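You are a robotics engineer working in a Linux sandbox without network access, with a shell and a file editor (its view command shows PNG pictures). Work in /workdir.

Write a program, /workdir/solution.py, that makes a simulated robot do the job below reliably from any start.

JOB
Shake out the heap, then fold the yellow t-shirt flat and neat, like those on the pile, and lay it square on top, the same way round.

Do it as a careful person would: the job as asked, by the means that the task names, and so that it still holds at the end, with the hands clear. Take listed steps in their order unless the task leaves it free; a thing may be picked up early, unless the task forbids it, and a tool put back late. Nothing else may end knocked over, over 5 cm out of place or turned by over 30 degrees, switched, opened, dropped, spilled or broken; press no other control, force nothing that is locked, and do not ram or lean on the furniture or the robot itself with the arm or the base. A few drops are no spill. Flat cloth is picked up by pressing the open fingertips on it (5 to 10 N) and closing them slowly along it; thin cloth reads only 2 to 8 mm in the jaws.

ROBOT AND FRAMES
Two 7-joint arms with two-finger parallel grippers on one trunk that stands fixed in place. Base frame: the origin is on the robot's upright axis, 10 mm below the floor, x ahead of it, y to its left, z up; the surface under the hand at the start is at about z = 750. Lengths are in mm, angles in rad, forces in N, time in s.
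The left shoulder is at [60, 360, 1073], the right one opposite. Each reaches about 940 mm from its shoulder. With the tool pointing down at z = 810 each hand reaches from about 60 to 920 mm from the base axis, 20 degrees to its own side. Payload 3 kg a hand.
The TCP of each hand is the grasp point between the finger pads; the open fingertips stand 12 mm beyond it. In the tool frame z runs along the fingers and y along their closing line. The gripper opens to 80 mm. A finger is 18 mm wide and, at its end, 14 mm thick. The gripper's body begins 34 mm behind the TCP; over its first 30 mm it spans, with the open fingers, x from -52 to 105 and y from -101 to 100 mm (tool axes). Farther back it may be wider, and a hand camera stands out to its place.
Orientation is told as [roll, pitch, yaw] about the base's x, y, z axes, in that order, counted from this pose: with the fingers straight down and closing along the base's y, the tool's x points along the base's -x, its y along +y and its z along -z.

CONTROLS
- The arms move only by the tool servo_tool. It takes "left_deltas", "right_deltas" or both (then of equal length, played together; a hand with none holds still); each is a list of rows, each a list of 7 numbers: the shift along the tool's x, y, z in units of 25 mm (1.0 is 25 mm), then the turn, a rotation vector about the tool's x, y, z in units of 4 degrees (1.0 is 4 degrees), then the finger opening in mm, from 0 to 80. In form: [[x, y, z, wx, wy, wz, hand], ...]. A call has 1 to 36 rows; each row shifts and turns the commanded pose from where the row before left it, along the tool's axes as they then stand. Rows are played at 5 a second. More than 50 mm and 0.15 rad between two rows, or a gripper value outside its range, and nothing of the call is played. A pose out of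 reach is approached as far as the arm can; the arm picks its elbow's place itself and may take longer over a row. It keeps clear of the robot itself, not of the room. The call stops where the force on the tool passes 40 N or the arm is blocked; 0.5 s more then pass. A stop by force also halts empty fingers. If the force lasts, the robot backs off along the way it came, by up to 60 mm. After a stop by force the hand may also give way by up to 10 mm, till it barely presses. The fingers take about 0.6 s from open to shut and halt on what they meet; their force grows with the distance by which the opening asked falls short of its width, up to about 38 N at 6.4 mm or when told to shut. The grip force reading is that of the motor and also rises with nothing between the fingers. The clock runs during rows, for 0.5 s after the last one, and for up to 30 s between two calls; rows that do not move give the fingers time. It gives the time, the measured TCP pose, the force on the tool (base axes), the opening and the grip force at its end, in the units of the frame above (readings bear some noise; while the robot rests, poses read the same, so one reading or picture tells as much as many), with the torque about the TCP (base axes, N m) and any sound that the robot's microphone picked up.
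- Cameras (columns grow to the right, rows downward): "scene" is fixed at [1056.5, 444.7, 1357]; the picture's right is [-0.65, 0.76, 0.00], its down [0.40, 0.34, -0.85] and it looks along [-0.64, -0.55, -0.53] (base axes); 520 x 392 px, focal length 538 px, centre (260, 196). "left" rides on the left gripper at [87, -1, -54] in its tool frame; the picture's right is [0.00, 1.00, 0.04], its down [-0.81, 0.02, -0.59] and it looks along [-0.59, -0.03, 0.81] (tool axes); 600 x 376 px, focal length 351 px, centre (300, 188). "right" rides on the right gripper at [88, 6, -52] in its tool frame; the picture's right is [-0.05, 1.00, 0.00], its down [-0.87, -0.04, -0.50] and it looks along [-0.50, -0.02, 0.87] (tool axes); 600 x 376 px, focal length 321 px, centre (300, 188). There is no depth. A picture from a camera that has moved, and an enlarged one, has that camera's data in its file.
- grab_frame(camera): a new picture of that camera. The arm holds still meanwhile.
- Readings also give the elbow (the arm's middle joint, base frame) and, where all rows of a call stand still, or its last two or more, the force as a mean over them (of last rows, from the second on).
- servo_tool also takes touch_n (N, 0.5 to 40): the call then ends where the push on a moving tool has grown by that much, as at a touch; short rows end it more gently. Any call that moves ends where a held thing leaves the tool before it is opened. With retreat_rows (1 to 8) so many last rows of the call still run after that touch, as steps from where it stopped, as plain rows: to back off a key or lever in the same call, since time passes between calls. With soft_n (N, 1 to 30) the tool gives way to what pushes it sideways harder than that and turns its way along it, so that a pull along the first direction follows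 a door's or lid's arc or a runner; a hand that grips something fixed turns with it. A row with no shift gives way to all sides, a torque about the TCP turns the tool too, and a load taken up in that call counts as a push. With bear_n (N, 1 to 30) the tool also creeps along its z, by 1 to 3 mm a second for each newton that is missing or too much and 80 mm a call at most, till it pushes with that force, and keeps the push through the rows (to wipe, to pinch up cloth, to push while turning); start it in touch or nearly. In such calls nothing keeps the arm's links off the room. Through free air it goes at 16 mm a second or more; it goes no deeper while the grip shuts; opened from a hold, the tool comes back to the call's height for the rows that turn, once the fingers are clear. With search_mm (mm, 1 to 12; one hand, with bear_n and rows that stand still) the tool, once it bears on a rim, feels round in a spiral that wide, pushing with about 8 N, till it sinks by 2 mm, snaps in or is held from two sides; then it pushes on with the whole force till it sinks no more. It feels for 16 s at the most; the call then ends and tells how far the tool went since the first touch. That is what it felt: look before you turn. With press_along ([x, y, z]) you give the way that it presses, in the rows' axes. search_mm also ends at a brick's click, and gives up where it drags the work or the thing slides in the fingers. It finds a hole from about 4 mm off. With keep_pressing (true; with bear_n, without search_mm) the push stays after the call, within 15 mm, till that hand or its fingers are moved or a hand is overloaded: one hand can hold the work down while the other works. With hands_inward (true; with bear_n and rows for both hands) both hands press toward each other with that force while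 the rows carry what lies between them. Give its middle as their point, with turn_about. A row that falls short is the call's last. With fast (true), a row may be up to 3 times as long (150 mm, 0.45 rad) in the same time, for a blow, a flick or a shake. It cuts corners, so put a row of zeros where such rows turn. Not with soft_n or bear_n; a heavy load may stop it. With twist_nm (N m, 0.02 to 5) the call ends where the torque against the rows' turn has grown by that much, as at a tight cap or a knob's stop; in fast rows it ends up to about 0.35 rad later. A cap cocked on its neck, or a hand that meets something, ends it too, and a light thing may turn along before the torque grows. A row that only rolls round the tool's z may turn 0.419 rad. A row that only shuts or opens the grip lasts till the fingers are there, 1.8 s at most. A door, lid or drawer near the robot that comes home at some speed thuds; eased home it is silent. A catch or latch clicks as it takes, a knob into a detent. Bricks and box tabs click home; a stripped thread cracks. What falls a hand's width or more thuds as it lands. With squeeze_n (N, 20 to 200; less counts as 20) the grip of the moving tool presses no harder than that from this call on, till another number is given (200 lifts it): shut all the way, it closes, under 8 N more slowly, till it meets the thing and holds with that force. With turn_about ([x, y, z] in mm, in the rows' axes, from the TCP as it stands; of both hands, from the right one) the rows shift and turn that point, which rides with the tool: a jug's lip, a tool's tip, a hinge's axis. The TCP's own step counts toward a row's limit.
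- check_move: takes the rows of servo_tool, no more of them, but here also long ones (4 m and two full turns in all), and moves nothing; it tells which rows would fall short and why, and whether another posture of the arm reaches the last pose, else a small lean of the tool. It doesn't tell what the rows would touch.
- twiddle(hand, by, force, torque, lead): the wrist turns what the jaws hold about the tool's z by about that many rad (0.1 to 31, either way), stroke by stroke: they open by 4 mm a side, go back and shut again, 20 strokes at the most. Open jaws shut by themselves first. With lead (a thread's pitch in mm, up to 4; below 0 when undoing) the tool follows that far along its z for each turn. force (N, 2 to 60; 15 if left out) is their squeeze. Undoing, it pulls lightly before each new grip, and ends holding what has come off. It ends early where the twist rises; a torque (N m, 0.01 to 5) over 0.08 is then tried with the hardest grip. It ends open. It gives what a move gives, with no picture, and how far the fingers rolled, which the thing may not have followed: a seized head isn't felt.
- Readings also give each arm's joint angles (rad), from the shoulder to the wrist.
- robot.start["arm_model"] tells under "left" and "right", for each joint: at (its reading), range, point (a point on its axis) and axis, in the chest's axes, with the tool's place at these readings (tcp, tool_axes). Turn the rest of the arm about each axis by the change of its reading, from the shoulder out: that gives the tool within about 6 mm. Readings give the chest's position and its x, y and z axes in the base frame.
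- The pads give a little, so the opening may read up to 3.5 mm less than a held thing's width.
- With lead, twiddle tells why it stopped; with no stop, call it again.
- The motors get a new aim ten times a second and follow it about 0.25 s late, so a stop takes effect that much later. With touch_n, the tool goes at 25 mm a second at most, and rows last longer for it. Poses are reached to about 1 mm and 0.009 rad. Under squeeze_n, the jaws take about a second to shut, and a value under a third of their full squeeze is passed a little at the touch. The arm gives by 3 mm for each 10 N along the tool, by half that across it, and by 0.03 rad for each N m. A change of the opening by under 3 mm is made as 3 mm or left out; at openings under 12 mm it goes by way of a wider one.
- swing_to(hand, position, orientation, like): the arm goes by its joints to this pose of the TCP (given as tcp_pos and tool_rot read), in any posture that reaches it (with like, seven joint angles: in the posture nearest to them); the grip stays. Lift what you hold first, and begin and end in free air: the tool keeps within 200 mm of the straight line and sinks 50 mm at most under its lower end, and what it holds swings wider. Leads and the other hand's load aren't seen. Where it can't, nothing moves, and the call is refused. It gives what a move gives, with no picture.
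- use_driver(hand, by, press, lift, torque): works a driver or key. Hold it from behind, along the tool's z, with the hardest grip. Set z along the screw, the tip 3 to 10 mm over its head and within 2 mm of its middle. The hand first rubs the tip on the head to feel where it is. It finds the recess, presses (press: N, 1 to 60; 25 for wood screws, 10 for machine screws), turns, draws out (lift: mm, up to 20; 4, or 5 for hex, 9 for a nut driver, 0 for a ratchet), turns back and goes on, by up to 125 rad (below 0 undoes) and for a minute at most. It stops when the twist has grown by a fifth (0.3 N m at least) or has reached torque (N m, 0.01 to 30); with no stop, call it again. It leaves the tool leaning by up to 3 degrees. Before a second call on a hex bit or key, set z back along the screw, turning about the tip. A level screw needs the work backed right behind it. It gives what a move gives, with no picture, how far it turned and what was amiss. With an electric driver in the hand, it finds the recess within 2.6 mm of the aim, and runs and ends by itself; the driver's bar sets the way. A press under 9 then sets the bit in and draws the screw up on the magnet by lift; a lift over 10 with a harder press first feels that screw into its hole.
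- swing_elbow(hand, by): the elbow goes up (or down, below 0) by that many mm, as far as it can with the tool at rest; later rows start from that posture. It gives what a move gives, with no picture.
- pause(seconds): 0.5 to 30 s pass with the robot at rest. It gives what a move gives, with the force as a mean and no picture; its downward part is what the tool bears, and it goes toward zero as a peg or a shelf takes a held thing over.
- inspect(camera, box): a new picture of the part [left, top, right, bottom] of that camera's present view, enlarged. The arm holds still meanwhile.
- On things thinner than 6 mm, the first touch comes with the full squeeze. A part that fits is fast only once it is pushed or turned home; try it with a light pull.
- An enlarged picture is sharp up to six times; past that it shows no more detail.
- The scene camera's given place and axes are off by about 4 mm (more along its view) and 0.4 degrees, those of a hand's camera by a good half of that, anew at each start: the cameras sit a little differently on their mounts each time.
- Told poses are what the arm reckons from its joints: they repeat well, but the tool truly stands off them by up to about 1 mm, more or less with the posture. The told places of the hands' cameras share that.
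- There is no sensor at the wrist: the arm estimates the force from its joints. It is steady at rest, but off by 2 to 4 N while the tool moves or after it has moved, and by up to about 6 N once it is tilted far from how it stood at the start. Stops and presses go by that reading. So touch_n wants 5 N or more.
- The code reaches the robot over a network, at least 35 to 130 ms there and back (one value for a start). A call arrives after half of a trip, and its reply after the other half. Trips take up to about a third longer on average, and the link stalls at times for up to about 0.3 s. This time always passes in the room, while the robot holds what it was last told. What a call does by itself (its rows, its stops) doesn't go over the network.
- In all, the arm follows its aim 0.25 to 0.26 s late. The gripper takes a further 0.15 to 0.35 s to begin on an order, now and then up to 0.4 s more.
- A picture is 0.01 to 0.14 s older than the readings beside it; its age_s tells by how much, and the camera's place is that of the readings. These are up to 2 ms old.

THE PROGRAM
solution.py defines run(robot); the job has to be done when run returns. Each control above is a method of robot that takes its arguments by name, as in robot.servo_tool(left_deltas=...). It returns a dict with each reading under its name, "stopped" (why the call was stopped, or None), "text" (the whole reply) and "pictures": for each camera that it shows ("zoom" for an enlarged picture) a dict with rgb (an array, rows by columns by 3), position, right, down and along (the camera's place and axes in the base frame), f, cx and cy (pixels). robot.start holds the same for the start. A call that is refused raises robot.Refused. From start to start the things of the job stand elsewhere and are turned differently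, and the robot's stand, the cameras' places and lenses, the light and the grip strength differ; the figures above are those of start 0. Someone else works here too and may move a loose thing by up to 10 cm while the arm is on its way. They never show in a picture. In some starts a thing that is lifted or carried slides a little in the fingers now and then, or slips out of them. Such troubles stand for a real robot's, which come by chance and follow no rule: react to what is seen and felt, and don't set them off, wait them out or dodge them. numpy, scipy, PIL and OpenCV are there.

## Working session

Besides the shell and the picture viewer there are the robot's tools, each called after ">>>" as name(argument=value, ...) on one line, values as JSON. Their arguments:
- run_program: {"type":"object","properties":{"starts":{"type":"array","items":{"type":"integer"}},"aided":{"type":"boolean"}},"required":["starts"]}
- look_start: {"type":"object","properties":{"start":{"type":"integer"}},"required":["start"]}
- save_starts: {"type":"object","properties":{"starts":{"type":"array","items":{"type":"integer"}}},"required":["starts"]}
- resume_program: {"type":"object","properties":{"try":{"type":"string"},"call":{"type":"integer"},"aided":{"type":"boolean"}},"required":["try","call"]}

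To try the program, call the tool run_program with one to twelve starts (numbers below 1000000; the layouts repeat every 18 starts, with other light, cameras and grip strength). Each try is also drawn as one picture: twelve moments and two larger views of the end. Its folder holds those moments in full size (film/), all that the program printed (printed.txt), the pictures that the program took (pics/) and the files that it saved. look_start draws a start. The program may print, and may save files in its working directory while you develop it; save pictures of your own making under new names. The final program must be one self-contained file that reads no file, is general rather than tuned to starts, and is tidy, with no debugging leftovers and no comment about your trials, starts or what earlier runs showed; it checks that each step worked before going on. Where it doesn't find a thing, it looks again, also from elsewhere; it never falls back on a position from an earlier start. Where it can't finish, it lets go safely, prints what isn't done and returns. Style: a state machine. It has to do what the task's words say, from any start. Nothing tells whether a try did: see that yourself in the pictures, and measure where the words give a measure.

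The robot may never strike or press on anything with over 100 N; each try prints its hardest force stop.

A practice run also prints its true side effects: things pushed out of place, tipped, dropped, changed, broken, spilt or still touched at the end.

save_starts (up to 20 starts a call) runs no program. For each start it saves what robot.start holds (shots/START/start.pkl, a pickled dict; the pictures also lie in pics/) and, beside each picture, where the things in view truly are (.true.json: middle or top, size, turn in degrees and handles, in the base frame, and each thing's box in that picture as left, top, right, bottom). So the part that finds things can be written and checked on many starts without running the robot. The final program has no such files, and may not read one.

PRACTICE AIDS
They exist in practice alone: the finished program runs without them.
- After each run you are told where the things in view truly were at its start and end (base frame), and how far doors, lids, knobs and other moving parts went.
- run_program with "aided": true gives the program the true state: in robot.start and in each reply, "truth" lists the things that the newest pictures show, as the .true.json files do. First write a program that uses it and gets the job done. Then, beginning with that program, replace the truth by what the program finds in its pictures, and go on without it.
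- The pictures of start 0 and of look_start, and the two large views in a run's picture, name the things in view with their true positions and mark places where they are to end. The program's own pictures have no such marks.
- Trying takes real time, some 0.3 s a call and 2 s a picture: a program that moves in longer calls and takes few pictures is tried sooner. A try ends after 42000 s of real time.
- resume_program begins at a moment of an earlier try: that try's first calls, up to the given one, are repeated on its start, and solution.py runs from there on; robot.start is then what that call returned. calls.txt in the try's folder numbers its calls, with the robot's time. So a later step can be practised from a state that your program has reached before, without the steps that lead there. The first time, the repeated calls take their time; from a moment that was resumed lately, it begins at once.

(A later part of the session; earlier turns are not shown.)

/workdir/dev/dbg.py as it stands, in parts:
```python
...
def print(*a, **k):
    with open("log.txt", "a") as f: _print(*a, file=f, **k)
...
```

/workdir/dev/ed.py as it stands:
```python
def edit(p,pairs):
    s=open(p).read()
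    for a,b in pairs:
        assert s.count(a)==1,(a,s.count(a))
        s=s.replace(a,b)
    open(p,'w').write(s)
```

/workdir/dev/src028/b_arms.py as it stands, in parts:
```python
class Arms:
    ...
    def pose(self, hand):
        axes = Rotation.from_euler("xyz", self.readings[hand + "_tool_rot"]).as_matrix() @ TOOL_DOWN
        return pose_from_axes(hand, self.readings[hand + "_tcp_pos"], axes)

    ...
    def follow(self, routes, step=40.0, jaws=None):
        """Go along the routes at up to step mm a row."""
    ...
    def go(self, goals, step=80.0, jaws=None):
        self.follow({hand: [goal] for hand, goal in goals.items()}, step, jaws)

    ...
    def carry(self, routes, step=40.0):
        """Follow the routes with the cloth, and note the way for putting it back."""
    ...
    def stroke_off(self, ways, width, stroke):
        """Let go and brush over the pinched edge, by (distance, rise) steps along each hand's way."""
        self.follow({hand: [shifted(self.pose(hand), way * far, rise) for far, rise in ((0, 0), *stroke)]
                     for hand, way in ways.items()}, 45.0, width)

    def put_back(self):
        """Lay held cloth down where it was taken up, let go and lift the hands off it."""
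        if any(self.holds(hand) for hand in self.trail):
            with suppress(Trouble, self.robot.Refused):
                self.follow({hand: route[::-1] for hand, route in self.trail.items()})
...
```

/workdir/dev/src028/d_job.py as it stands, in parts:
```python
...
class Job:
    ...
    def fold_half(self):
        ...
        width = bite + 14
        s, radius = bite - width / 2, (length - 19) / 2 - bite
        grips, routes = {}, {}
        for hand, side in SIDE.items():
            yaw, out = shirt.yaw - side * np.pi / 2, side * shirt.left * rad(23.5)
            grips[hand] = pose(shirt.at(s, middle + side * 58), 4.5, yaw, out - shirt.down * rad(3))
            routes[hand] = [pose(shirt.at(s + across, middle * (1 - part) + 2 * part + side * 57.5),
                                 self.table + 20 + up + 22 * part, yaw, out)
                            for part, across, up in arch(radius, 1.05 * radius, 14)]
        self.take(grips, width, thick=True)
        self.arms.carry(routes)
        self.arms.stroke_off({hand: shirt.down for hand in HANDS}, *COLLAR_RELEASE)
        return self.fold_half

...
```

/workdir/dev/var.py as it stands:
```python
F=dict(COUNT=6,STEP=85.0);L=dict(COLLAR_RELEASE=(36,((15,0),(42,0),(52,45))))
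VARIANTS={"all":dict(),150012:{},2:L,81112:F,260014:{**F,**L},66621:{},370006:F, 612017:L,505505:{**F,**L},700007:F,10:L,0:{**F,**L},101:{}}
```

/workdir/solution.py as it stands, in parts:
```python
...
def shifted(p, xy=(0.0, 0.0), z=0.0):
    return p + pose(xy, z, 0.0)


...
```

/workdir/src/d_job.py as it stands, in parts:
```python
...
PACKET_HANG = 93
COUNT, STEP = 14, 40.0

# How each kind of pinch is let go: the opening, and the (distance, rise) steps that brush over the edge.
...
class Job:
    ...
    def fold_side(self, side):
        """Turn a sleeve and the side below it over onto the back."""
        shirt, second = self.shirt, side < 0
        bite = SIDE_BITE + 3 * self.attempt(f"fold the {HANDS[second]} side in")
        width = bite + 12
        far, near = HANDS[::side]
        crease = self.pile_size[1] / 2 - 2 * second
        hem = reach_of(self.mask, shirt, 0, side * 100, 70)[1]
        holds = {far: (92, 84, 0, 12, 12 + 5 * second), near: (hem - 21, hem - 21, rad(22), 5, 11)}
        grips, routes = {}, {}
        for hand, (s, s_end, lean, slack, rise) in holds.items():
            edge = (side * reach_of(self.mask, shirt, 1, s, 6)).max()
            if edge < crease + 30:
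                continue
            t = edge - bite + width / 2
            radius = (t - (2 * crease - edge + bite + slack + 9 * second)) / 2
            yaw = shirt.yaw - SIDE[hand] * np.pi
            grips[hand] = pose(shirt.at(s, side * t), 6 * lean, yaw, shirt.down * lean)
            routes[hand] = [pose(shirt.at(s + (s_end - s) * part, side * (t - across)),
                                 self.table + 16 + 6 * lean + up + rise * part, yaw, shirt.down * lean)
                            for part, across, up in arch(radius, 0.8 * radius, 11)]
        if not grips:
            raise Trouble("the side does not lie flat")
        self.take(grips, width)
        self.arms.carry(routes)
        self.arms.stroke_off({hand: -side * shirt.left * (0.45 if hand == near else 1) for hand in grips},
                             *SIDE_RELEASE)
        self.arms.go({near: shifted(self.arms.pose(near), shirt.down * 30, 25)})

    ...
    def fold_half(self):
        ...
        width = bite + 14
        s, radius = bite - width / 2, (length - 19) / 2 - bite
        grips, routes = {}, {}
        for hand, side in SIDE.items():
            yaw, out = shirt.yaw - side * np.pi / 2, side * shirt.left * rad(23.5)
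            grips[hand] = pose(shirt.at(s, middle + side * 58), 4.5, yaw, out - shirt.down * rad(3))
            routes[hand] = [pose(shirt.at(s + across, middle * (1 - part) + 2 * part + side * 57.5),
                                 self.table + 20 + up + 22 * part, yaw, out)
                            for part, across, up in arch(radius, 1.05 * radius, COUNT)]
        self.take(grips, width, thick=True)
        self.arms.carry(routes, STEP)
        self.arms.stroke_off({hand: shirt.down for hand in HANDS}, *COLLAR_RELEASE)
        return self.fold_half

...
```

View /workdir/pics/f612c.png

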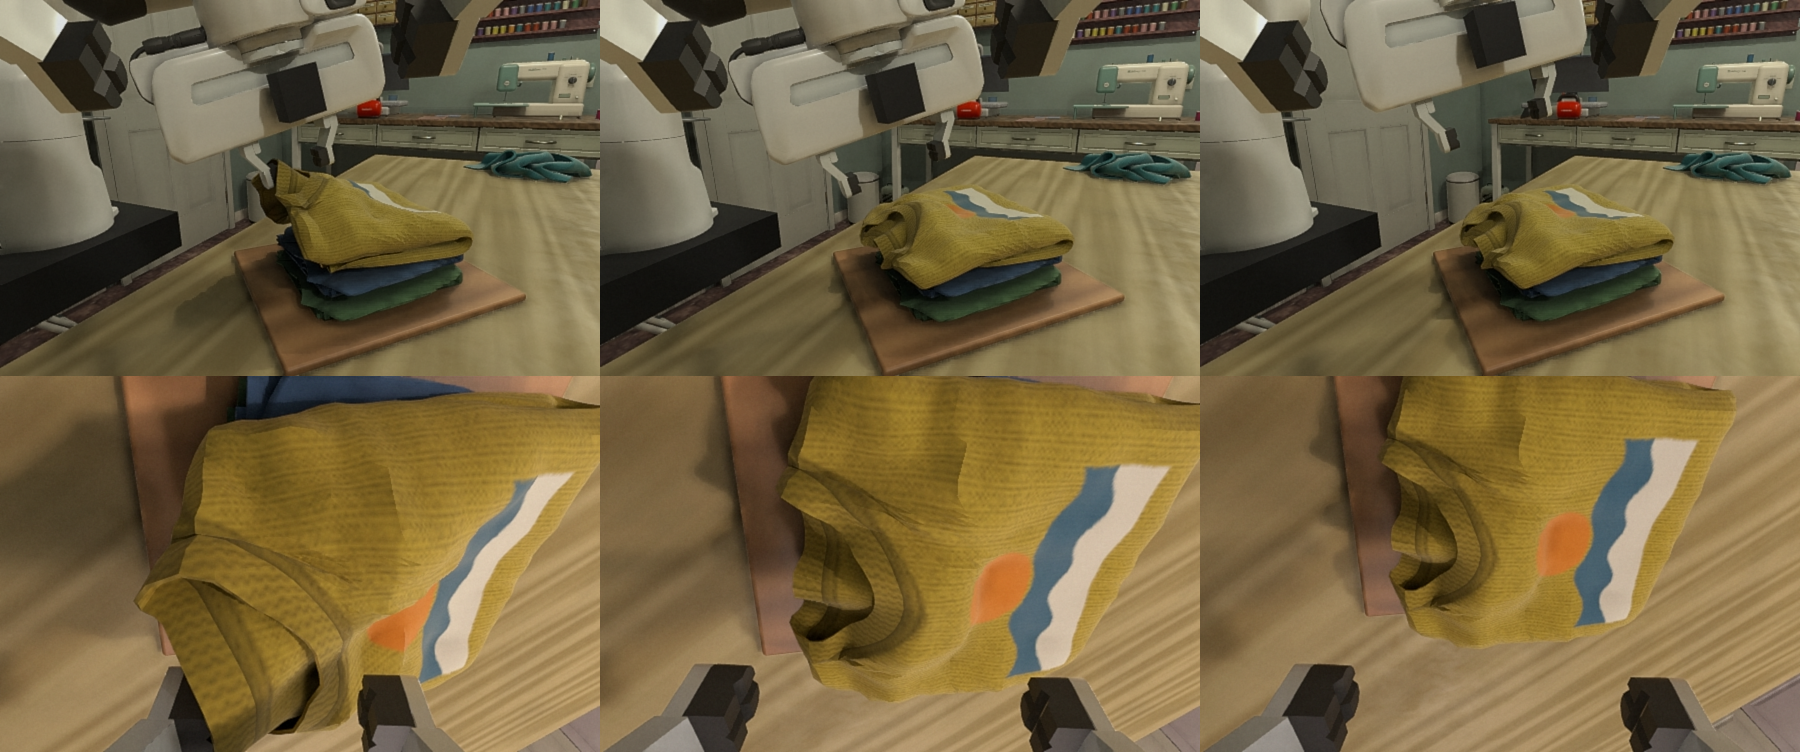

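```bash
cd /workdir && cp -r src dev/src029 && python3 - <<'E'
import sys; sys.path.insert(0,'dev')
from ed import edit
edit('src/b_arms.py',[('''        """Let go and brush over the pinched edge, by (distance, rise) steps along each hand's way."""
        self.follow({hand: [shifted(self.pose(hand), way * far, rise) for far, rise in ((0, 0), *stroke)]
                     for hand, way in ways.items()}, 45.0, width)
''','''        """Let go and brush over the pinched edge, by (distance, rise) steps along each hand's way.

        The jaws then open wide, which sheds an edge that has caught on a finger pad.
        """
        self.follow({hand: [shifted(self.pose(hand), way * far, rise) for far, rise in ((0, 0), *stroke)]
                     for hand, way in ways.items()}, 45.0, width)
        self.go({hand: self.pose(hand) for hand in ways}, 45.0, jaws=80)
''')])
edit('src/d_job.py',[('COUNT, STEP = 14, 40.0\n',''),('1.05 * radius, COUNT)','1.05 * radius, 14)'),('self.arms.carry(routes, STEP)','self.arms.carry(routes)')])
E
echo 'VARIANTS={"all":dict()}' > dev/var.py; bash dev/build.sh && timeout 500 python3 dev/mock2.py 0 2>&1 | tail -3; bash dev/build.sh final; awk 'length>120' solution.py; cat src/c_vision.py
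```

```text
1118 solution.py
## stack t=135.5 table 750.0 F [626, 383] 283.4 
## check t=167.5 table 750.0 F [626, 383] 283.4 rect [0, 0] 0.2 size [170, 156] over 0 
wall 3
1008 solution.py

# A map is a view from straight above: rows run along the base's x, columns along its y.
CELL = 1.5
MAP_CORNER = np.array([150.0, -480.0])
MAP_XY = MAP_CORNER + CELL * np.stack(np.mgrid[:640, :820], axis=-1)

# A t-shirt's shape as (down from the back of the neck, sideways); its size is fitted.
COLLAR_TIP, CUFF_TOP, CUFF_LOW, ARMPIT, HEM_CORNER = (-12, 47), (81, 214), (153, 171), (140, 134), (343, 134)
HALF_OUTLINE = np.array([(0, 0), (-1, 30), COLLAR_TIP, CUFF_TOP, CUFF_LOW, ARMPIT, HEM_CORNER, (343, 0)], float)
OUTLINE = np.vstack([HALF_OUTLINE, HALF_OUTLINE[-2::-1] * [1, -1]])


class Frame:
    """A garment's place: s runs down from its neck, t sideways toward the robot's left."""

    def __init__(self, origin, angle):
        self.origin, self.angle = np.array(origin, float), angle
        self.yaw = wrap(angle, 0.0, np.pi)
        self.down, self.left = heading(angle), heading(self.yaw + np.pi / 2)

    def at(self, s, t):
        return self.origin + np.multiply.outer(s, self.down) + np.multiply.outer(t, self.left)

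    def corners(self, size):
        return self.at(*(np.array([(-1, -1), (-1, 1), (1, 1), (1, -1)]) * size / 2).T)

    def local(self, xy):
        return (xy - self.origin) @ np.array([self.down, self.left]).T


class View:
    """A hand camera's picture in logarithmic colours, without the hand's own fingers."""

    def __init__(self, picture, hand_pose, opening):
        self.picture = picture
        self.eye = np.asarray(picture["position"], float)
        self.colours = np.log(cv2.GaussianBlur(picture["rgb"].astype(np.float32), (0, 0), 1.0) + 8)
        self.clear = np.ones(self.colours.shape[:2], np.uint8)
        for side in (1, -1):
            finger = np.array([(x, side * (opening / 2 + y), z) for x in (-13, 13)
                               for y, z in ((-3, 15), (17, 15), (-3, -34), (32, -34))])
            pixels = self.pixels(hand_pose[:3] + finger @ tool_axes(hand_pose).T)
            cv2.fillConvexPoly(self.clear, cv2.convexHull(pixels.astype(np.int32)), 0)

    def pixels(self, points):
        p = self.picture
        rays = points - self.eye
        depth = np.maximum(rays @ p["along"], 1.0)
        return np.stack([p["cx"] - 0.5 + p["f"] * (rays @ p["right"]) / depth,
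                         p["cy"] - 0.5 + p["f"] * (rays @ p["down"]) / depth], axis=-1).astype(np.float32)

    def maps(self, z):
        """Yellowness, redness and brightness of the plane at height z, and where it is seen."""
        pixels = self.pixels(np.dstack([MAP_XY, np.full(MAP_XY.shape[:2], z)]))
        red, green, blue = cv2.split(cv2.remap(self.colours, pixels, None, cv2.INTER_LINEAR,
                                               borderMode=cv2.BORDER_REPLICATE))
        seen = cv2.remap(self.clear, pixels, None, cv2.INTER_NEAREST) > 0
        return (red + green) / 2 - blue, red - green, (red + green) / 2, seen


def sample(field, xy):
    cells = np.moveaxis((np.asarray(xy) - MAP_CORNER) / CELL, -1, 0)
    return ndimage.map_coordinates(field.astype(np.float32, copy=False), cells, order=1,
                                   mode="nearest", output=float)


def distance_from(xy):
    return np.linalg.norm(MAP_XY - xy, axis=-1)


def along_line(corners, spacing=6.0):
    corners = np.asarray(corners, float)
    run = np.r_[0, np.cumsum(np.linalg.norm(np.diff(corners, axis=0), axis=1))]
    stations = np.linspace(0, run[-1], int(run[-1] / spacing) + 2)
    return np.stack([np.interp(stations, run, c) for c in corners.T], axis=1)


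def filled(polygon):
    mask = np.zeros(MAP_XY.shape[:2], np.uint8)
    cv2.fillPoly(mask, [np.round((polygon - MAP_CORNER)[:, ::-1] / CELL).astype(np.int32)], 1)
    return mask > 0


def depth_in(mask):
    """How far each cell lies inside the mask; negative outside."""
    inside, outside = (cv2.distanceTransform(m.astype(np.uint8), cv2.DIST_L2, 0) for m in (mask, ~mask))
    return CELL * np.where(mask, inside - 0.5, 0.5 - outside)


def opened(mask, width):
    size = int(width / CELL) | 1
    disc = cv2.getStructuringElement(cv2.MORPH_ELLIPSE, (size, size))
    return cv2.morphologyEx(mask.astype(np.uint8), cv2.MORPH_OPEN, disc) > 0


def largest_blob(mask):
    labels, count = ndimage.label(mask)
    if not count:
        return mask
    return ndimage.binary_fill_holes(labels == 1 + np.argmax(np.bincount(labels.ravel())[1:]))


def hull(mask):
    return filled(cv2.convexHull(MAP_XY[mask].astype(np.float32))[:, 0]) if mask.any() else mask


def area(mask):
    return mask.sum() * CELL ** 2


def blend(fields, weights):
    return sum(f * w for f, w in zip(fields, weights)) / np.maximum(sum(weights), 1e-6)


def fit(misses, guess, scales):
    """The parameters that make misses(parameters) smallest, and the misses that remain."""
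    guess, scales = np.array(guess, float), np.array(scales, float)
    result = optimize.least_squares(lambda x: misses(guess + (x - 10) * scales), np.full(len(guess), 10.0),
                                    loss="soft_l1", f_scale=1.5, diff_step=0.03, max_nfev=60)
    return guess + (result.x - 10) * scales, np.abs(result.fun)


def search_shirt(views, z):
    """The place where a t-shirt's outline has most yellow inside against outside, and that contrast."""
    maps = [view.maps(z) for view in views.values()]
    seen = [m[3] for m in maps]
    yellow = blend([m[0] - np.median(m[0][m[3]]) for m in maps], seen)
    coarse = 4
    yellow = cv2.resize(np.maximum(yellow, 0).astype(np.float32), None, fx=1 / coarse, fy=1 / coarse,
                        interpolation=cv2.INTER_AREA)
    best = (-np.inf, None)
    for angle in rad(np.arange(0, 360, 4)):
        shirt = Frame(-170 * heading(angle), angle)
        shape = np.zeros((101, 101), np.uint8)
        cv2.fillPoly(shape, [np.round(shirt.at(*OUTLINE.T)[:, ::-1] / (coarse * CELL) + 50).astype(np.int32)], 1)
        inner = shape - cv2.erode(shape, np.ones((7, 7)))
        outer = cv2.dilate(shape, np.ones((7, 7))) - shape
        score = cv2.filter2D(yellow, -1, inner / inner.sum() - outer / outer.sum(), borderType=cv2.BORDER_CONSTANT)
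        if score.max() > best[0]:
            cell = np.array(np.unravel_index(score.argmax(), score.shape))
            best = (score.max(), Frame(shirt.origin + MAP_CORNER + (cell * coarse + 1.5) * CELL, angle))
    return best[1], best[0]


class ClothColour:
    """How one camera shows the shirt's yellow against the table."""

    def __init__(self, view, shirt, z):
        yellow, red, _, seen = view.maps(z)
        depth = depth_in(filled(shirt.at(*OUTLINE.T)))
        cloth, table = seen & (depth > 12), seen & (depth < -10) & (depth > -40)
        if min(cloth.sum(), table.sum()) < 1000:
            raise Trouble("too little of the shirt is in view")
        self.cloth = np.median(yellow[cloth]), np.median(red[cloth])
        self.table = np.percentile(yellow[table], 70), np.median(red[table])
        self.backdrop = np.zeros(seen.shape, np.float32)

    def likeness(self, view, z):
        yellow, red, bright, seen = view.maps(z)
        share = np.clip((yellow - self.table[0]) / (self.cloth[0] - self.table[0]), 0, 1)
        tint = red - self.table[1] - share * (self.cloth[1] - self.table[1])
        red_clipped = bright + red / 2 > np.log(250)
        tint = np.where(red_clipped, tint, np.abs(tint))
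        return share * np.clip((0.11 - tint) / 0.06, 0, 1), seen

    def discount(self, view, z, bare, region):
        """Note how much like the cloth a bare part of this region looks; from now on that counts as none."""
        likeness, seen = self.likeness(view, z)
        if (seen & bare).any():
            level = min(np.percentile(likeness[seen & bare], 97), 0.7)
            self.backdrop[region] = np.maximum(self.backdrop[region], level)

    def share(self, view, z):
        """A map that is about 1 on the cloth and 0 on anything else, and where it is seen."""
        likeness, seen = self.likeness(view, z)
        return np.maximum(likeness - self.backdrop, 0) / (1 - self.backdrop), seen


def cloth_mask(views, colours, z):
    """The shirt's outline at height z; each camera counts most for what lies under it."""
    shares, weights = [], []
    for hand, view in views.items():
        share, seen = colours[hand].share(view, z)
        shares.append(share)
        weights.append(seen / (1 + (distance_from(view.eye[:2]) / 200) ** 2))
    return largest_blob(opened(blend(shares, weights) > 0.55, 7))


def packet_mask(view, colour, z):
    """The folded shirt's outline, joined up across the print on its chest."""
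    share, seen = colour.share(view, z)
    return largest_blob(~opened(~opened(seen & (share > 0.55), 5), 55))


def fit_outline(mask, guess, points, size, firmness=(60, 60)):
    """Lay points of the shirt's shape on the mask's edge: frame, (length, width) scale and misses."""
    depth = depth_in(mask)

    def misses(p):
        return np.r_[sample(depth, Frame(p[:2], p[2]).at(*(points * p[3:]).T)), (p[3:] - size) * firmness]

    p, left_over = fit(misses, [*guess.origin, guess.angle, *size], [1, 1, 0.004, 0.004, 0.006])
    return Frame(p[:2], p[2]), p[3:], left_over[:-2]


def find_table(views, shirt, z):
    """The table's near right corner as a frame; where its edges do not stand out, that of the shirt's place."""
    maps = [view.maps(z)[2:] for view in views.values()]
    corners = shirt.at(*OUTLINE.T)

    def edge(inward, along):
        offsets = (corners @ inward).min() + np.arange(-220, 16, 2.0)
        stations = np.arange((corners @ along).min() + 20, (corners @ along).max(), 8.0)
        grid = offsets[:, None, None] * inward + stations[None, :, None] * along
        total = count = 0
        for bright, seen in maps:
            values, known = sample(bright, grid), sample(seen, grid) > 0.99
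            known = known[4:] & known[:-4]
            total += (np.clip(values[4:] - values[:-4], -0.6, 0.6) * known).sum(axis=1)
            count += known.sum(axis=1)
        steps = ndimage.uniform_filter1d(total / np.maximum(count, len(stations) / 2), 3)
        return steps.max(), offsets[2 + steps.argmax()]

    found = []
    for angle in shirt.yaw + rad(np.arange(-25, 25.5, 0.5)):
        ahead, left = heading(angle), heading(angle + np.pi / 2)
        (near_step, near), (right_step, right) = edge(ahead, left), edge(left, ahead)
        found.append((near_step + right_step, min(near_step, right_step), Frame(near * ahead + right * left, angle)))
    _, weakest, corner = max(found, key=lambda f: f[0])
    square = Frame((0, 0), shirt.yaw)
    return corner if weakest > 0.2 else Frame(square.at(*extent(corners, square)[0] - 10), square.angle)


def spot_pile(views, z, within):
    """The middle of a folded garment that is neither yellow nor wood, or None."""
    maps = [view.maps(z) for view in views]
    cool = [(red < np.median(red[seen]) - 0.1) & (yellow + red < np.median((yellow + red)[seen]) - 0.55)
            for yellow, red, _, seen in maps]
    cool = blend(cool, [m[3] for m in maps]) > 0.4
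    blob = largest_blob(opened(cool & within, 45))
    return MAP_XY[blob].mean(axis=0) if area(blob) > 5000 else None


def extent(points, frame):
    """The lowest and highest (s, t) of the points."""
    local = frame.local(points)
    return local.min(axis=0), local.max(axis=0)


def edge_angle(mask):
    """The direction of a roughly rectangular mask's edges, up to quarter turns."""
    smooth = cv2.GaussianBlur(mask.astype(np.float32), (0, 0), 4)
    slope = cv2.Scharr(smooth, -1, 0, 1) + 1j * cv2.Scharr(smooth, -1, 1, 0)
    slope = slope[np.abs(slope) > 0.5]
    angle = np.angle(np.sum(np.abs(slope) * np.exp(4j * np.angle(slope)))) / 4
    for _ in range(3):
        off = wrap(np.angle(slope) - angle, 0.0, np.pi / 2)
        angle += np.average(off, weights=np.abs(slope) * np.exp(-(off / 0.2) ** 2))
    return angle


def bounding_box(mask, angle):
    """The frame at the middle of the mask's box with this direction, and its (length, width)."""
    frame = Frame((0, 0), angle)
    low, high = extent(MAP_XY[mask], frame)
    return Frame(frame.at(*(low + high) / 2), angle), high - low


def pile_mask(view, z, near):
    """The outline of the pile's top garment near this spot; None unless all of it is in view."""
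    middle = spot_pile([view], z, distance_from(near) < 260)
    if middle is None:
        return None
    yellow, red, _, seen = view.maps(z)
    reach = distance_from(middle)
    core = seen & (reach < 35)
    if not core.any():
        return None
    alike = np.hypot(yellow - np.median(yellow[core]), red - np.median(red[core])) < 0.3
    mask = largest_blob(opened(alike & seen & (reach < 200), 5))
    return mask if 12000 < area(mask) < 50000 and seen[depth_in(mask) > -4].all() else None


def find_collar(mask, bright):
    """A folded garment's box, turned so that s runs down from its collar; None if that is unclear."""
    found = []
    for angle in edge_angle(mask) + np.arange(4) * np.pi / 2:
        frame, size = bounding_box(mask, angle)
        s, t = frame.local(MAP_XY[mask]).T
        s, t = s + size[0] / 2, t / size[1]
        tips = max(s[(side * t > 0.18) & (side * t < 0.36)].min() for side in (1, -1))
        notch = s[np.abs(t) < 0.1].min() - tips
        ribbing = bright[mask].mean() - bright[mask][(np.abs(t) < 0.25) & (s > 12) & (s < 58)].mean()
        found.append((notch / 7 + ribbing / 0.1, frame, size))
    found.sort(key=lambda f: -f[0])
    return found[0][1:] if found[0][0] - found[1][0] > 0.8 else None


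def fit_rectangle(mask, angle):
    """A folded garment's frame, set at its middle, its (length, width), and how far anything sticks out."""
    points = MAP_XY[mask]
    if len(points) < 2000:
        raise Trouble("the shirt is not where it should be")
    frame = Frame(points.mean(axis=0), wrap(edge_angle(mask), angle, np.pi / 2))
    local = frame.local(points)
    edges = np.zeros((2, 2))
    for axis in (0, 1):
        lanes = ((local[:, 1 - axis] - local[:, 1 - axis].min()) // 4).astype(int)
        for end, extreme in enumerate((ndimage.minimum, ndimage.maximum)):
            edges[end, axis] = np.median(extreme(local[:, axis], lanes, np.unique(lanes)))
    overhang = np.maximum(edges[0] - local, local - edges[1]).max()
    return Frame(frame.at(*edges.mean(axis=0)), frame.angle), edges[1] - edges[0], overhang


def reach_of(mask, frame, axis, lane, width=12):
    """Where the cloth begins and ends along one of the frame's axes, within a lane across it."""
    local = frame.local(MAP_XY[mask])
    inside = local[np.abs(local[:, 1 - axis] - lane) < width / 2, axis]
    if not len(inside):
        raise Trouble("the shirt is not where it should be")
    return np.array([inside.min(), inside.max()])
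```

>>> run_program(starts=[18001,27003,36004,54005,72007,90008,108009,126011,144013,162015,180016,198017])

```text
start 18001: the program ran to its end; ended at 205 s after 124 calls; force stops 0; side effects: none; picture: runs/031_start18001/film.png
truly, at the start (base frame, mm): yellow t-shirt middle [677.0, 28.0, 736.0], its own corners (two of the hem, then the upper outer ends) [[817.0, -150.0, 736.0], [888.0, 110.0, 738.0], [647.0, 253.0, 737.0], [537.0, -151.0, 737.0]], the middle of its top edge [522.0, 70.0, 735.0], 100% lying open; folded blue t-shirt middle [748.0, 481.0, 770.0]; folded green t-shirt middle [740.0, 477.0, 751.0]; linen board middle [741.0, 478.0, 738.0], turned 64.0 degrees
truly, at the end (base frame, mm): yellow t-shirt middle [742.0, 478.0, 783.0], its own corners (two of the hem, then the upper outer ends) [[670.0, 488.0, 781.0], [708.0, 539.0, 780.0], [701.0, 461.0, 793.0], [693.0, 474.0, 783.0]], the middle of its top edge [684.0, 511.0, 775.0], 28% lying open; folded blue t-shirt middle [748.0, 480.0, 764.0]; folded green t-shirt middle [740.0, 477.0, 749.0]; linen board middle [741.0, 478.0, 738.0], turned 64.0 degrees
Done: the shirt measures 166 x 154 mm and lies within 15 mm of the pile's edges.

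start 27003: the program ran to its end; ended at 196 s after 122 calls; force stops 0; side effects: none; picture: runs/031_start27003/film.png
truly, at the start (base frame, mm): yellow t-shirt middle [556.0, 27.0, 734.0], its own corners (two of the hem, then the upper outer ends) [[769.0, -51.0, 734.0], [692.0, 208.0, 736.0], [413.0, 203.0, 735.0], [531.0, -198.0, 735.0]], the middle of its top edge [402.0, -19.0, 733.0], 100% lying open; folded blue t-shirt middle [505.0, 402.0, 768.0]; folded green t-shirt middle [504.0, 394.0, 749.0]; linen board middle [503.0, 395.0, 736.0], turned 119.0 degrees
truly, at the end (base frame, mm): yellow t-shirt middle [506.0, 403.0, 781.0], its own corners (two of the hem, then the upper outer ends) [[466.0, 346.0, 778.0], [444.0, 410.0, 779.0], [486.0, 355.0, 786.0], [454.0, 414.0, 780.0]], the middle of its top edge [435.0, 364.0, 774.0], 30% lying open; folded blue t-shirt middle [506.0, 403.0, 762.0]; folded green t-shirt middle [504.0, 394.0, 747.0]; linen board middle [503.0, 395.0, 736.0], turned 119.0 degrees
Done: the shirt measures 173 x 154 mm and lies within 11 mm of the pile's edges.

start 36004: the program ran to its end; ended at 196 s after 122 calls; force stops 0; side effects: none; picture: runs/031_start36004/film.png
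truly, at the start (base frame, mm): yellow t-shirt middle [632.0, 7.0, 739.0], its own corners (two of the hem, then the upper outer ends) [[850.0, -56.0, 739.0], [756.0, 196.0, 741.0], [477.0, 172.0, 740.0], [622.0, -220.0, 740.0]], the middle of its top edge [481.0, -49.0, 738.0], 100% lying open; folded blue t-shirt middle [488.0, 354.0, 773.0]; folded green t-shirt middle [485.0, 346.0, 754.0]; linen board middle [485.0, 347.0, 741.0], turned 108.0 degrees
truly, at the end (base frame, mm): yellow t-shirt middle [483.0, 353.0, 785.0], its own corners (two of the hem, then the upper outer ends) [[433.0, 305.0, 782.0], [426.0, 373.0, 786.0], [455.0, 323.0, 794.0], [451.0, 340.0, 781.0]], the middle of its top edge [424.0, 334.0, 776.0], 29% lying open; folded blue t-shirt middle [488.0, 355.0, 767.0]; folded green t-shirt middle [485.0, 346.0, 752.0]; linen board middle [485.0, 347.0, 741.0], turned 108.0 degrees
Done: the shirt measures 172 x 166 mm and lies within 10 mm of the pile's edges.

start 54005: the program ran to its end; ended at 192 s after 121 calls; force stops 0; side effects: none; picture: runs/031_start54005/film.png
truly, at the start (base frame, mm): yellow t-shirt middle [619.0, 15.0, 749.0], its own corners (two of the hem, then the upper outer ends) [[783.0, -142.0, 749.0], [817.0, 125.0, 751.0], [559.0, 234.0, 750.0], [506.0, -181.0, 750.0]], the middle of its top edge [460.0, 36.0, 749.0], 100% lying open; folded blue t-shirt middle [664.0, 372.0, 784.0]; folded green t-shirt middle [656.0, 371.0, 764.0]; linen board middle [656.0, 372.0, 751.0], turned 48.0 degrees
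truly, at the end (base frame, mm): yellow t-shirt middle [666.0, 373.0, 796.0], its own corners (two of the hem, then the upper outer ends) [[602.0, 386.0, 795.0], [655.0, 458.0, 792.0], [627.0, 367.0, 806.0], [594.0, 336.0, 791.0]], the middle of its top edge [595.0, 427.0, 803.0], 29% lying open; folded blue t-shirt middle [665.0, 372.0, 777.0]; folded green t-shirt middle [656.0, 371.0, 763.0]; linen board middle [656.0, 372.0, 751.0], turned 48.0 degrees
Done: the shirt measures 175 x 156 mm and lies within 14 mm of the pile's edges.

start 72007: the program ran to its end; ended at 185 s after 121 calls; force stops 0; side effects: none; picture: runs/031_start72007/film.png
truly, at the start (base frame, mm): yellow t-shirt middle [651.0, 13.0, 746.0], its own corners (two of the hem, then the upper outer ends) [[833.0, -122.0, 745.0], [833.0, 147.0, 748.0], [563.0, 222.0, 746.0], [563.0, -196.0, 746.0]], the middle of its top edge [490.0, 13.0, 745.0], 100% lying open; folded blue t-shirt middle [673.0, 436.0, 780.0]; folded green t-shirt middle [665.0, 436.0, 761.0]; linen board middle [666.0, 436.0, 747.0], turned 44.0 degrees
truly, at the end (base frame, mm): yellow t-shirt middle [667.0, 439.0, 793.0], its own corners (two of the hem, then the upper outer ends) [[606.0, 469.0, 791.0], [653.0, 504.0, 790.0], [625.0, 428.0, 802.0], [613.0, 436.0, 790.0]], the middle of its top edge [602.0, 500.0, 782.0], 28% lying open; folded blue t-shirt middle [674.0, 436.0, 774.0]; folded green t-shirt middle [665.0, 436.0, 759.0]; linen board middle [666.0, 436.0, 747.0], turned 44.0 degrees
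Done: the shirt measures 169 x 143 mm and lies within 13 mm of the pile's edges.

start 90008: the program ran to its end; ended at 208 s after 122 calls; force stops 0; side effects: none; picture: runs/031_start90008/film.png
truly, at the start (base frame, mm): yellow t-shirt middle [662.0, 51.0, 750.0], its own corners (two of the hem, then the upper outer ends) [[864.0, -52.0, 749.0], [820.0, 213.0, 752.0], [543.0, 241.0, 755.0], [611.0, -170.0, 751.0]], the middle of its top edge [504.0, 24.0, 749.0], 100% lying open; folded blue t-shirt middle [582.0, 400.0, 784.0]; folded green t-shirt middle [583.0, 391.0, 765.0]; linen board middle [582.0, 392.0, 751.0], turned 134.0 degrees
truly, at the end (base frame, mm): yellow t-shirt middle [581.0, 405.0, 798.0], its own corners (two of the hem, then the upper outer ends) [[558.0, 348.0, 794.0], [522.0, 395.0, 796.0], [583.0, 370.0, 805.0], [537.0, 410.0, 797.0]], the middle of its top edge [544.0, 364.0, 788.0], 27% lying open; folded blue t-shirt middle [582.0, 400.0, 780.0]; folded green t-shirt middle [583.0, 391.0, 764.0]; linen board middle [582.0, 392.0, 751.0], turned 134.0 degrees
Done: the shirt measures 166 x 150 mm and lies within 11 mm of the pile's edges.

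start 108009: the program ran to its end; ended at 190 s after 122 calls; force stops 0; side effects: none; picture: runs/031_start108009/film.png
truly, at the start (base frame, mm): yellow t-shirt middle [660.0, 36.0, 737.0], its own corners (two of the hem, then the upper outer ends) [[841.0, -101.0, 737.0], [844.0, 168.0, 739.0], [575.0, 246.0, 738.0], [570.0, -172.0, 738.0]], the middle of its top edge [499.0, 38.0, 737.0], 100% lying open; folded blue t-shirt middle [565.0, 433.0, 772.0]; folded green t-shirt middle [564.0, 424.0, 752.0]; linen board middle [563.0, 425.0, 739.0], turned 126.0 degrees
truly, at the end (base frame, mm): yellow t-shirt middle [566.0, 430.0, 784.0], its own corners (two of the hem, then the upper outer ends) [[529.0, 376.0, 781.0], [498.0, 428.0, 781.0], [563.0, 410.0, 785.0], [542.0, 397.0, 782.0]], the middle of its top edge [495.0, 376.0, 780.0], 29% lying open; folded blue t-shirt middle [565.0, 433.0, 765.0]; folded green t-shirt middle [564.0, 424.0, 750.0]; linen board middle [563.0, 425.0, 739.0], turned 126.0 degrees
Done: the shirt measures 169 x 151 mm and lies within 8 mm of the pile's edges.

start 126011: the program ran to its end; ended at 206 s after 122 calls; force stops 0; side effects: none; picture: runs/031_start126011/film.png
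truly, at the start (base frame, mm): yellow t-shirt middle [512.0, -13.0, 745.0], its own corners (two of the hem, then the upper outer ends) [[683.0, -162.0, 745.0], [704.0, 107.0, 748.0], [441.0, 202.0, 746.0], [408.0, -215.0, 746.0]], the middle of its top edge [352.0, 0.0, 745.0], 100% lying open; folded blue t-shirt middle [501.0, 416.0, 780.0]; folded green t-shirt middle [494.0, 411.0, 761.0]; linen board middle [495.0, 412.0, 747.0], turned 80.0 degrees
truly, at the end (base frame, mm): yellow t-shirt middle [509.0, 418.0, 794.0], its own corners (two of the hem, then the upper outer ends) [[444.0, 412.0, 799.0], [461.0, 473.0, 793.0], [463.0, 403.0, 801.0], [515.0, 384.0, 794.0]], the middle of its top edge [446.0, 433.0, 786.0], 30% lying open; folded blue t-shirt middle [501.0, 416.0, 775.0]; folded green t-shirt middle [494.0, 411.0, 759.0]; linen board middle [495.0, 412.0, 747.0], turned 80.0 degrees
Done: the shirt measures 169 x 173 mm and lies within 8 mm of the pile's edges.

start 144013: the program ran to its end; ended at 203 s after 129 calls; force stops 0; side effects: none; picture: runs/031_start144013/film.png
truly, at the start (base frame, mm): yellow t-shirt middle [536.0, 26.0, 742.0], its own corners (two of the hem, then the upper outer ends) [[674.0, -154.0, 742.0], [749.0, 105.0, 745.0], [510.0, 251.0, 743.0], [394.0, -150.0, 743.0]], the middle of its top edge [382.0, 71.0, 742.0], 100% lying open; folded blue t-shirt middle [593.0, 429.0, 777.0]; folded green t-shirt middle [587.0, 423.0, 757.0]; linen board middle [587.0, 424.0, 744.0], turned 84.0 degrees
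truly, at the end (base frame, mm): yellow t-shirt middle [590.0, 426.0, 788.0], its own corners (two of the hem, then the upper outer ends) [[516.0, 415.0, 784.0], [539.0, 467.0, 783.0], [562.0, 412.0, 794.0], [561.0, 433.0, 787.0]], the middle of its top edge [535.0, 438.0, 781.0], 27% lying open; folded blue t-shirt middle [594.0, 429.0, 769.0]; folded green t-shirt middle [587.0, 423.0, 755.0]; linen board middle [587.0, 424.0, 744.0], turned 84.0 degrees
Done: the shirt measures 161 x 153 mm and lies within 16 mm of the pile's edges.

start 162015: the program ran to its end; ended at 183 s after 122 calls; force stops 0; side effects: none; picture: runs/031_start162015/film.png
truly, at the start (base frame, mm): yellow t-shirt middle [531.0, 8.0, 741.0], its own corners (two of the hem, then the upper outer ends) [[691.0, -152.0, 741.0], [731.0, 114.0, 743.0], [475.0, 227.0, 742.0], [414.0, -186.0, 742.0]], the middle of its top edge [372.0, 31.0, 740.0], 100% lying open; folded blue t-shirt middle [630.0, 333.0, 775.0]; folded green t-shirt middle [624.0, 326.0, 756.0]; linen board middle [625.0, 327.0, 743.0], turned 87.0 degrees
truly, at the end (base frame, mm): yellow t-shirt middle [638.0, 325.0, 787.0], its own corners (two of the hem, then the upper outer ends) [[574.0, 320.0, 786.0], [606.0, 398.0, 777.0], [601.0, 287.0, 796.0], [591.0, 307.0, 787.0]], the middle of its top edge [561.0, 350.0, 780.0], 28% lying open; folded blue t-shirt middle [631.0, 333.0, 768.0]; folded green t-shirt middle [624.0, 327.0, 754.0]; linen board middle [625.0, 327.0, 743.0], turned 87.0 degrees
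Done: the shirt measures 171 x 137 mm and lies within 24 mm of the pile's edges.

start 180016: the program ran to its end; ended at 196 s after 122 calls; force stops 0; side effects: none; picture: runs/031_start180016/film.png
truly, at the start (base frame, mm): yellow t-shirt middle [564.0, 2.0, 740.0], its own corners (two of the hem, then the upper outer ends) [[765.0, -102.0, 740.0], [722.0, 164.0, 742.0], [444.0, 194.0, 741.0], [511.0, -219.0, 741.0]], the middle of its top edge [405.0, -24.0, 739.0], 100% lying open; folded blue t-shirt middle [530.0, 425.0, 774.0]; folded green t-shirt middle [522.0, 421.0, 755.0]; linen board middle [523.0, 421.0, 742.0], turned 72.0 degrees
truly, at the end (base frame, mm): yellow t-shirt middle [533.0, 422.0, 787.0], its own corners (two of the hem, then the upper outer ends) [[471.0, 428.0, 785.0], [504.0, 469.0, 790.0], [495.0, 396.0, 787.0], [506.0, 463.0, 787.0]], the middle of its top edge [450.0, 450.0, 785.0], 29% lying open; linen board middle [523.0, 421.0, 742.0], turned 72.0 degrees
Done: the shirt measures 169 x 149 mm and lies within 9 mm of the pile's edges.

start 198017: the program ran to its end; ended at 221 s after 145 calls; force stops 0; side effects: none; picture: runs/031_start198017/film.png
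truly, at the start (base frame, mm): yellow t-shirt middle [485.0, 33.0, 741.0], its own corners (two of the hem, then the upper outer ends) [[665.0, -104.0, 741.0], [669.0, 165.0, 743.0], [400.0, 244.0, 742.0], [394.0, -174.0, 742.0]], the middle of its top edge [324.0, 36.0, 740.0], 100% lying open; folded blue t-shirt middle [500.0, 427.0, 775.0]; folded green t-shirt middle [501.0, 418.0, 756.0]; linen board middle [500.0, 419.0, 743.0], turned 136.0 degrees
truly, at the end (base frame, mm): yellow t-shirt middle [499.0, 423.0, 787.0], its own corners (two of the hem, then the upper outer ends) [[490.0, 351.0, 785.0], [424.0, 413.0, 786.0], [492.0, 388.0, 791.0], [450.0, 399.0, 791.0]], the middle of its top edge [458.0, 370.0, 779.0], 28% lying open; folded blue t-shirt middle [500.0, 427.0, 769.0]; folded green t-shirt middle [501.0, 418.0, 754.0]; linen board middle [500.0, 419.0, 743.0], turned 136.0 degrees
Done: the shirt measures 161 x 154 mm and lies within 17 mm of the pile's edges.
```

```bash
cd /workdir && cp -r src dev/src031 && cp solution.py dev/solution031.py && python3 dev/fin.py 031
```

```text
  18001 pile 169x157 packet 170x158 o7 final 165x154 o3 collar -6 fold -9 side -5 ang -4.0 off 15
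  27003 pile 169x157 packet 176x158 o3 final 172x154 o3 collar -7 fold -4 side +1 ang -2.2 off 9
  36004 pile 173x161 packet 174x169 o5 final 172x166 o6 collar -8 fold -9 side +1 ang +1.2 off 11
  54005 pile 172x160 packet 149x160 o4 final 175x155 o4 collar -7 fold -4 side +4 ang +4.2 off 13
  72007 pile 169x156 packet 145x153 o3 final 169x142 o3 collar -12 fold -13 side -0 ang +0.2 off 13
  90008 pile 172x160 packet 176x159 o3 final 166x150 o2 collar -0 fold -6 side +4 ang -2.2 off 12
 108009 pile 170x159 packet 143x158 o3 final 168x149 o3 collar -5 fold -8 side -0 ang -0.4 off 8
 126011 pile 172x160 packet 168x174 o6 final 168x171 o5 collar +2 fold -2 side +2 ang +0.3 off 7
 144013 pile 171x159 packet 164x160 o3 final 161x153 o4 collar -3 fold -13 side -2 ang -2.4 off 16
 162015 pile 166x155 packet 165x147 o1 final 171x137 o5 collar -2 fold +2 side -4 ang -7.5 off 25
 180016 pile 170x157 packet 152x156 o4 final 168x149 o4 collar -2 fold -4 side -1 ang -2.2 off 9
 198017 pile 171x159 packet 161x154 o7 final 161x154 o4 collar -0 fold -10 side +3 ang -4.8 off 17
mean [-4.2 -6.7  0.2 -1.6] sd [3.8 4.4 2.8 2.9]
```

View /workdir/pics/sheet.png

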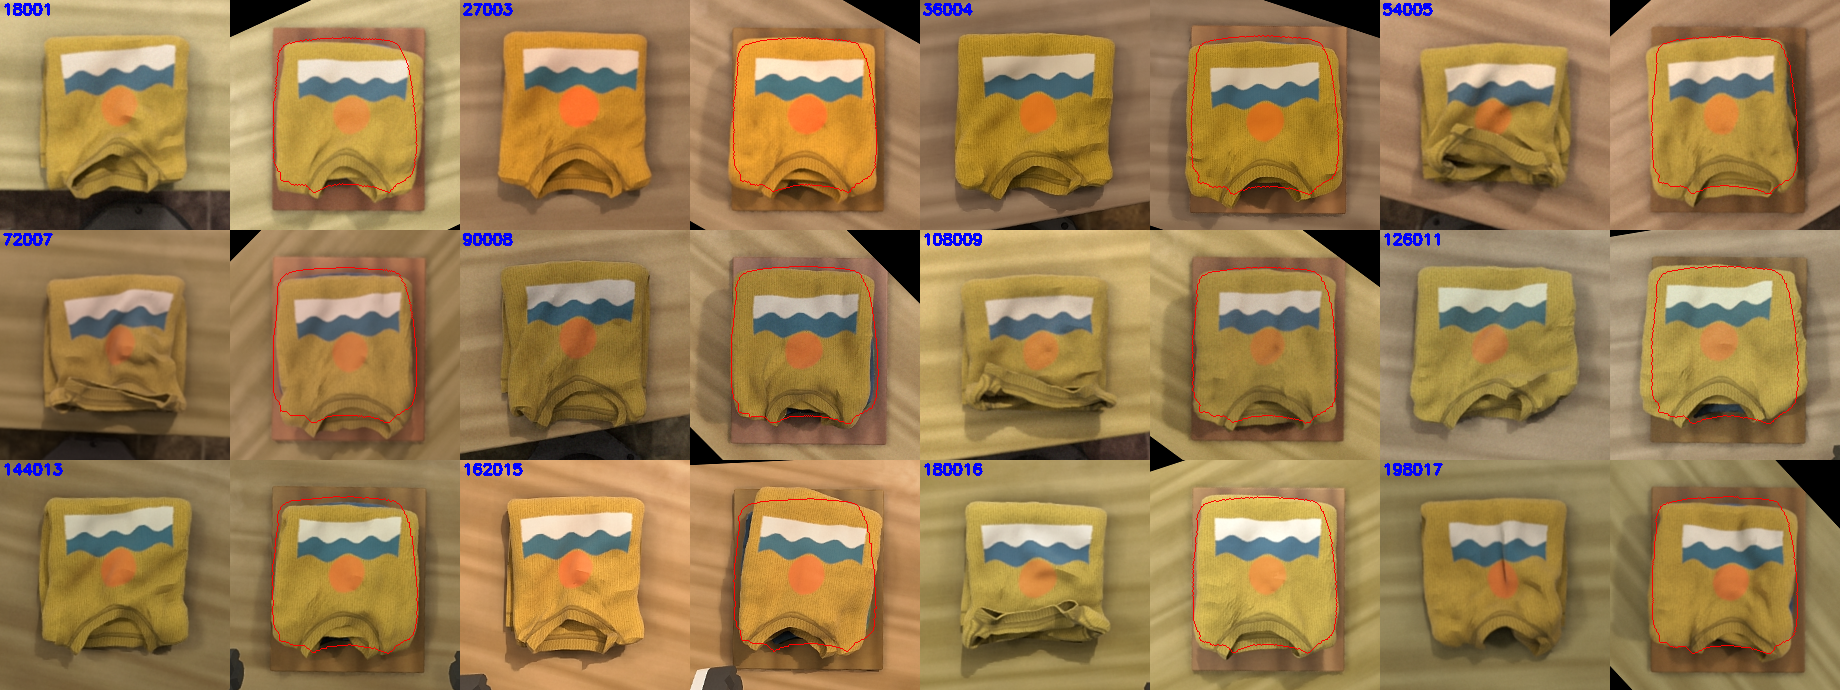

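```bash
cd /workdir && for s in 27003 18001 144013 198017; do echo $s; awk '{printf "%s", substr($4,1,2)=="gr"?"G":(substr($4,1,2)=="sw"?"W":".")}' runs/031_start$s/calls.txt; echo; done; python3 dev/fin.py 028 | tail -13; python3 dev/fin.py 029 | tail -13; python3 - <<'E'
from PIL import Image
import glob
fs=sorted(glob.glob('runs/031_start198017/pics/*left.png'))
print(len(fs))
W=380;H=238
S=Image.new('RGB',(W*5,H*((len(fs)+4)//5)))
for i,f in enumerate(fs):
    im=Image.open(f).convert('RGB').resize((W,H))
    S.paste(im,(i%5*W,i//5*H))
S.save('pics/s198.png')
E
```

```text
27003
..GG.......GG..G..GG.GG.........GG.GG........GG.GG........GG.GG.......GG..G..G.W.G.....G....G............................G
18001
..GG.......GG..G..G..GG.GG.........GG.GG........GG.GG........GG.GG.......GG..G..G..G.....G....G............................G
144013
..GG.......GG..G..GG.GG.........GG.....GG.GG........GG.GG........GG.GG......W.GG..G..G..G.....G....G............................G
198017
..GG.......GG..G..GG.GG.........GG.GG........GG.GG........GG.GG.......GG..G..G..G.....G......GG..G..G.W.G.....G....G............................G
 101017 pile 171x160 packet 160x157 o2 final 167x157 o3 collar +10 fold +6 side -1 ang -2.2 off 13
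 150012 pile 171x159 packet 176x171 o8 final 158x167 o13 collar +18 fold +5 side +1 ang +0.1 off 18
 222018 pile 171x159 packet 169x160 o9 final 173x159 o3 collar -9 fold -7 side +0 ang -0.5 off 9
 260014 pile 172x159 packet 165x169 o12 final 158x169 o11 collar +13 fold -1 side +4 ang -3.0 off 18
 333009 pile 170x158 packet 167x155 o5 final 165x155 o3 collar -3 fold -8 side -2 ang -3.8 off 13
 370006 pile 170x158 packet 164x168 o3 final 165x165 o4 collar -2 fold -8 side +2 ang +4.4 off 14
 410014 pile 169x157 packet 165x157 o9 final 173x155 o5 collar -8 fold -4 side -3 ang +0.5 off 8
 505505 pile 167x155 packet 146x148 o2 final 163x146 o2 collar -0 fold -4 side +1 ang -2.2 off 8
 612017 pile 169x157 packet 151x166 o2 final 162x162 o14 collar +5 fold -3 side -1 ang -3.3 off 10
 700007 pile 169x157 packet 155x161 o2 final 160x158 o5 collar -1 fold -10 side -0 ang -0.1 off 10
 810002 pile 169x158 packet 167x156 o5 final 170x155 o4 collar -3 fold -2 side -1 ang -2.8 off 7
 900007 pile 173x160 packet 176x163 o2 final 167x159 o3 collar +2 fold -4 side -1 ang +0.6 off 5
mean [ 1.9 -3.2 -0.2 -1. ] sd [7.9 4.8 1.8 2.2]
      0 pile 169x158 packet 169x157 o4 final 167x157 o5 collar -0 fold -3 side -1 ang -3.0 off 7
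      2 pile 173x161 packet 172x171 o8 final 176x170 o5 collar -6 fold -3 side +2 ang -2.4 off 10
     10 pile 167x155 packet 154x151 o2 final 156x147 o4 collar +3 fold -7 side +1 ang -5.6 off 15
    101 pile 170x158 packet 161x158 o5 final 163x153 o3 collar +4 fold -3 side +1 ang -2.7 off 8
  66621 pile 170x157 packet 171x160 o2 final 167x156 o2 collar -2 fold -5 side +1 ang -1.3 off 7
  81112 pile 172x159 packet 158x160 o2 final 168x154 o5 collar +1 fold -3 side +1 ang +3.1 off 8
 150012 pile 170x158 packet 157x156 o2 final 160x153 o6 collar +5 fold -5 side +2 ang +0.1 off 5
 260014 pile 172x159 packet 153x160 o3 final 171x156 o5 collar -6 fold -7 side -5 ang -1.3 off 9
 370006 pile 170x158 packet 163x165 o4 final 162x164 o3 collar +1 fold -7 side +1 ang -2.2 off 11
 505505 pile 166x155 packet 163x151 o9 final 160x149 o8 collar +5 fold -2 side -4 ang -0.7 off 8
 612017 pile 169x157 packet 167x160 o4 final 140x153 o4 collar +21 fold -9 side +2 ang -1.9 off 23
 700007 pile 169x157 packet 163x151 o5 final 157x149 o5 collar +9 fold -2 side +1 ang +1.0 off 10
mean [ 2.7 -4.7  0.1 -1.4] sd [6.9 2.3 2.1 2.1]
21
```

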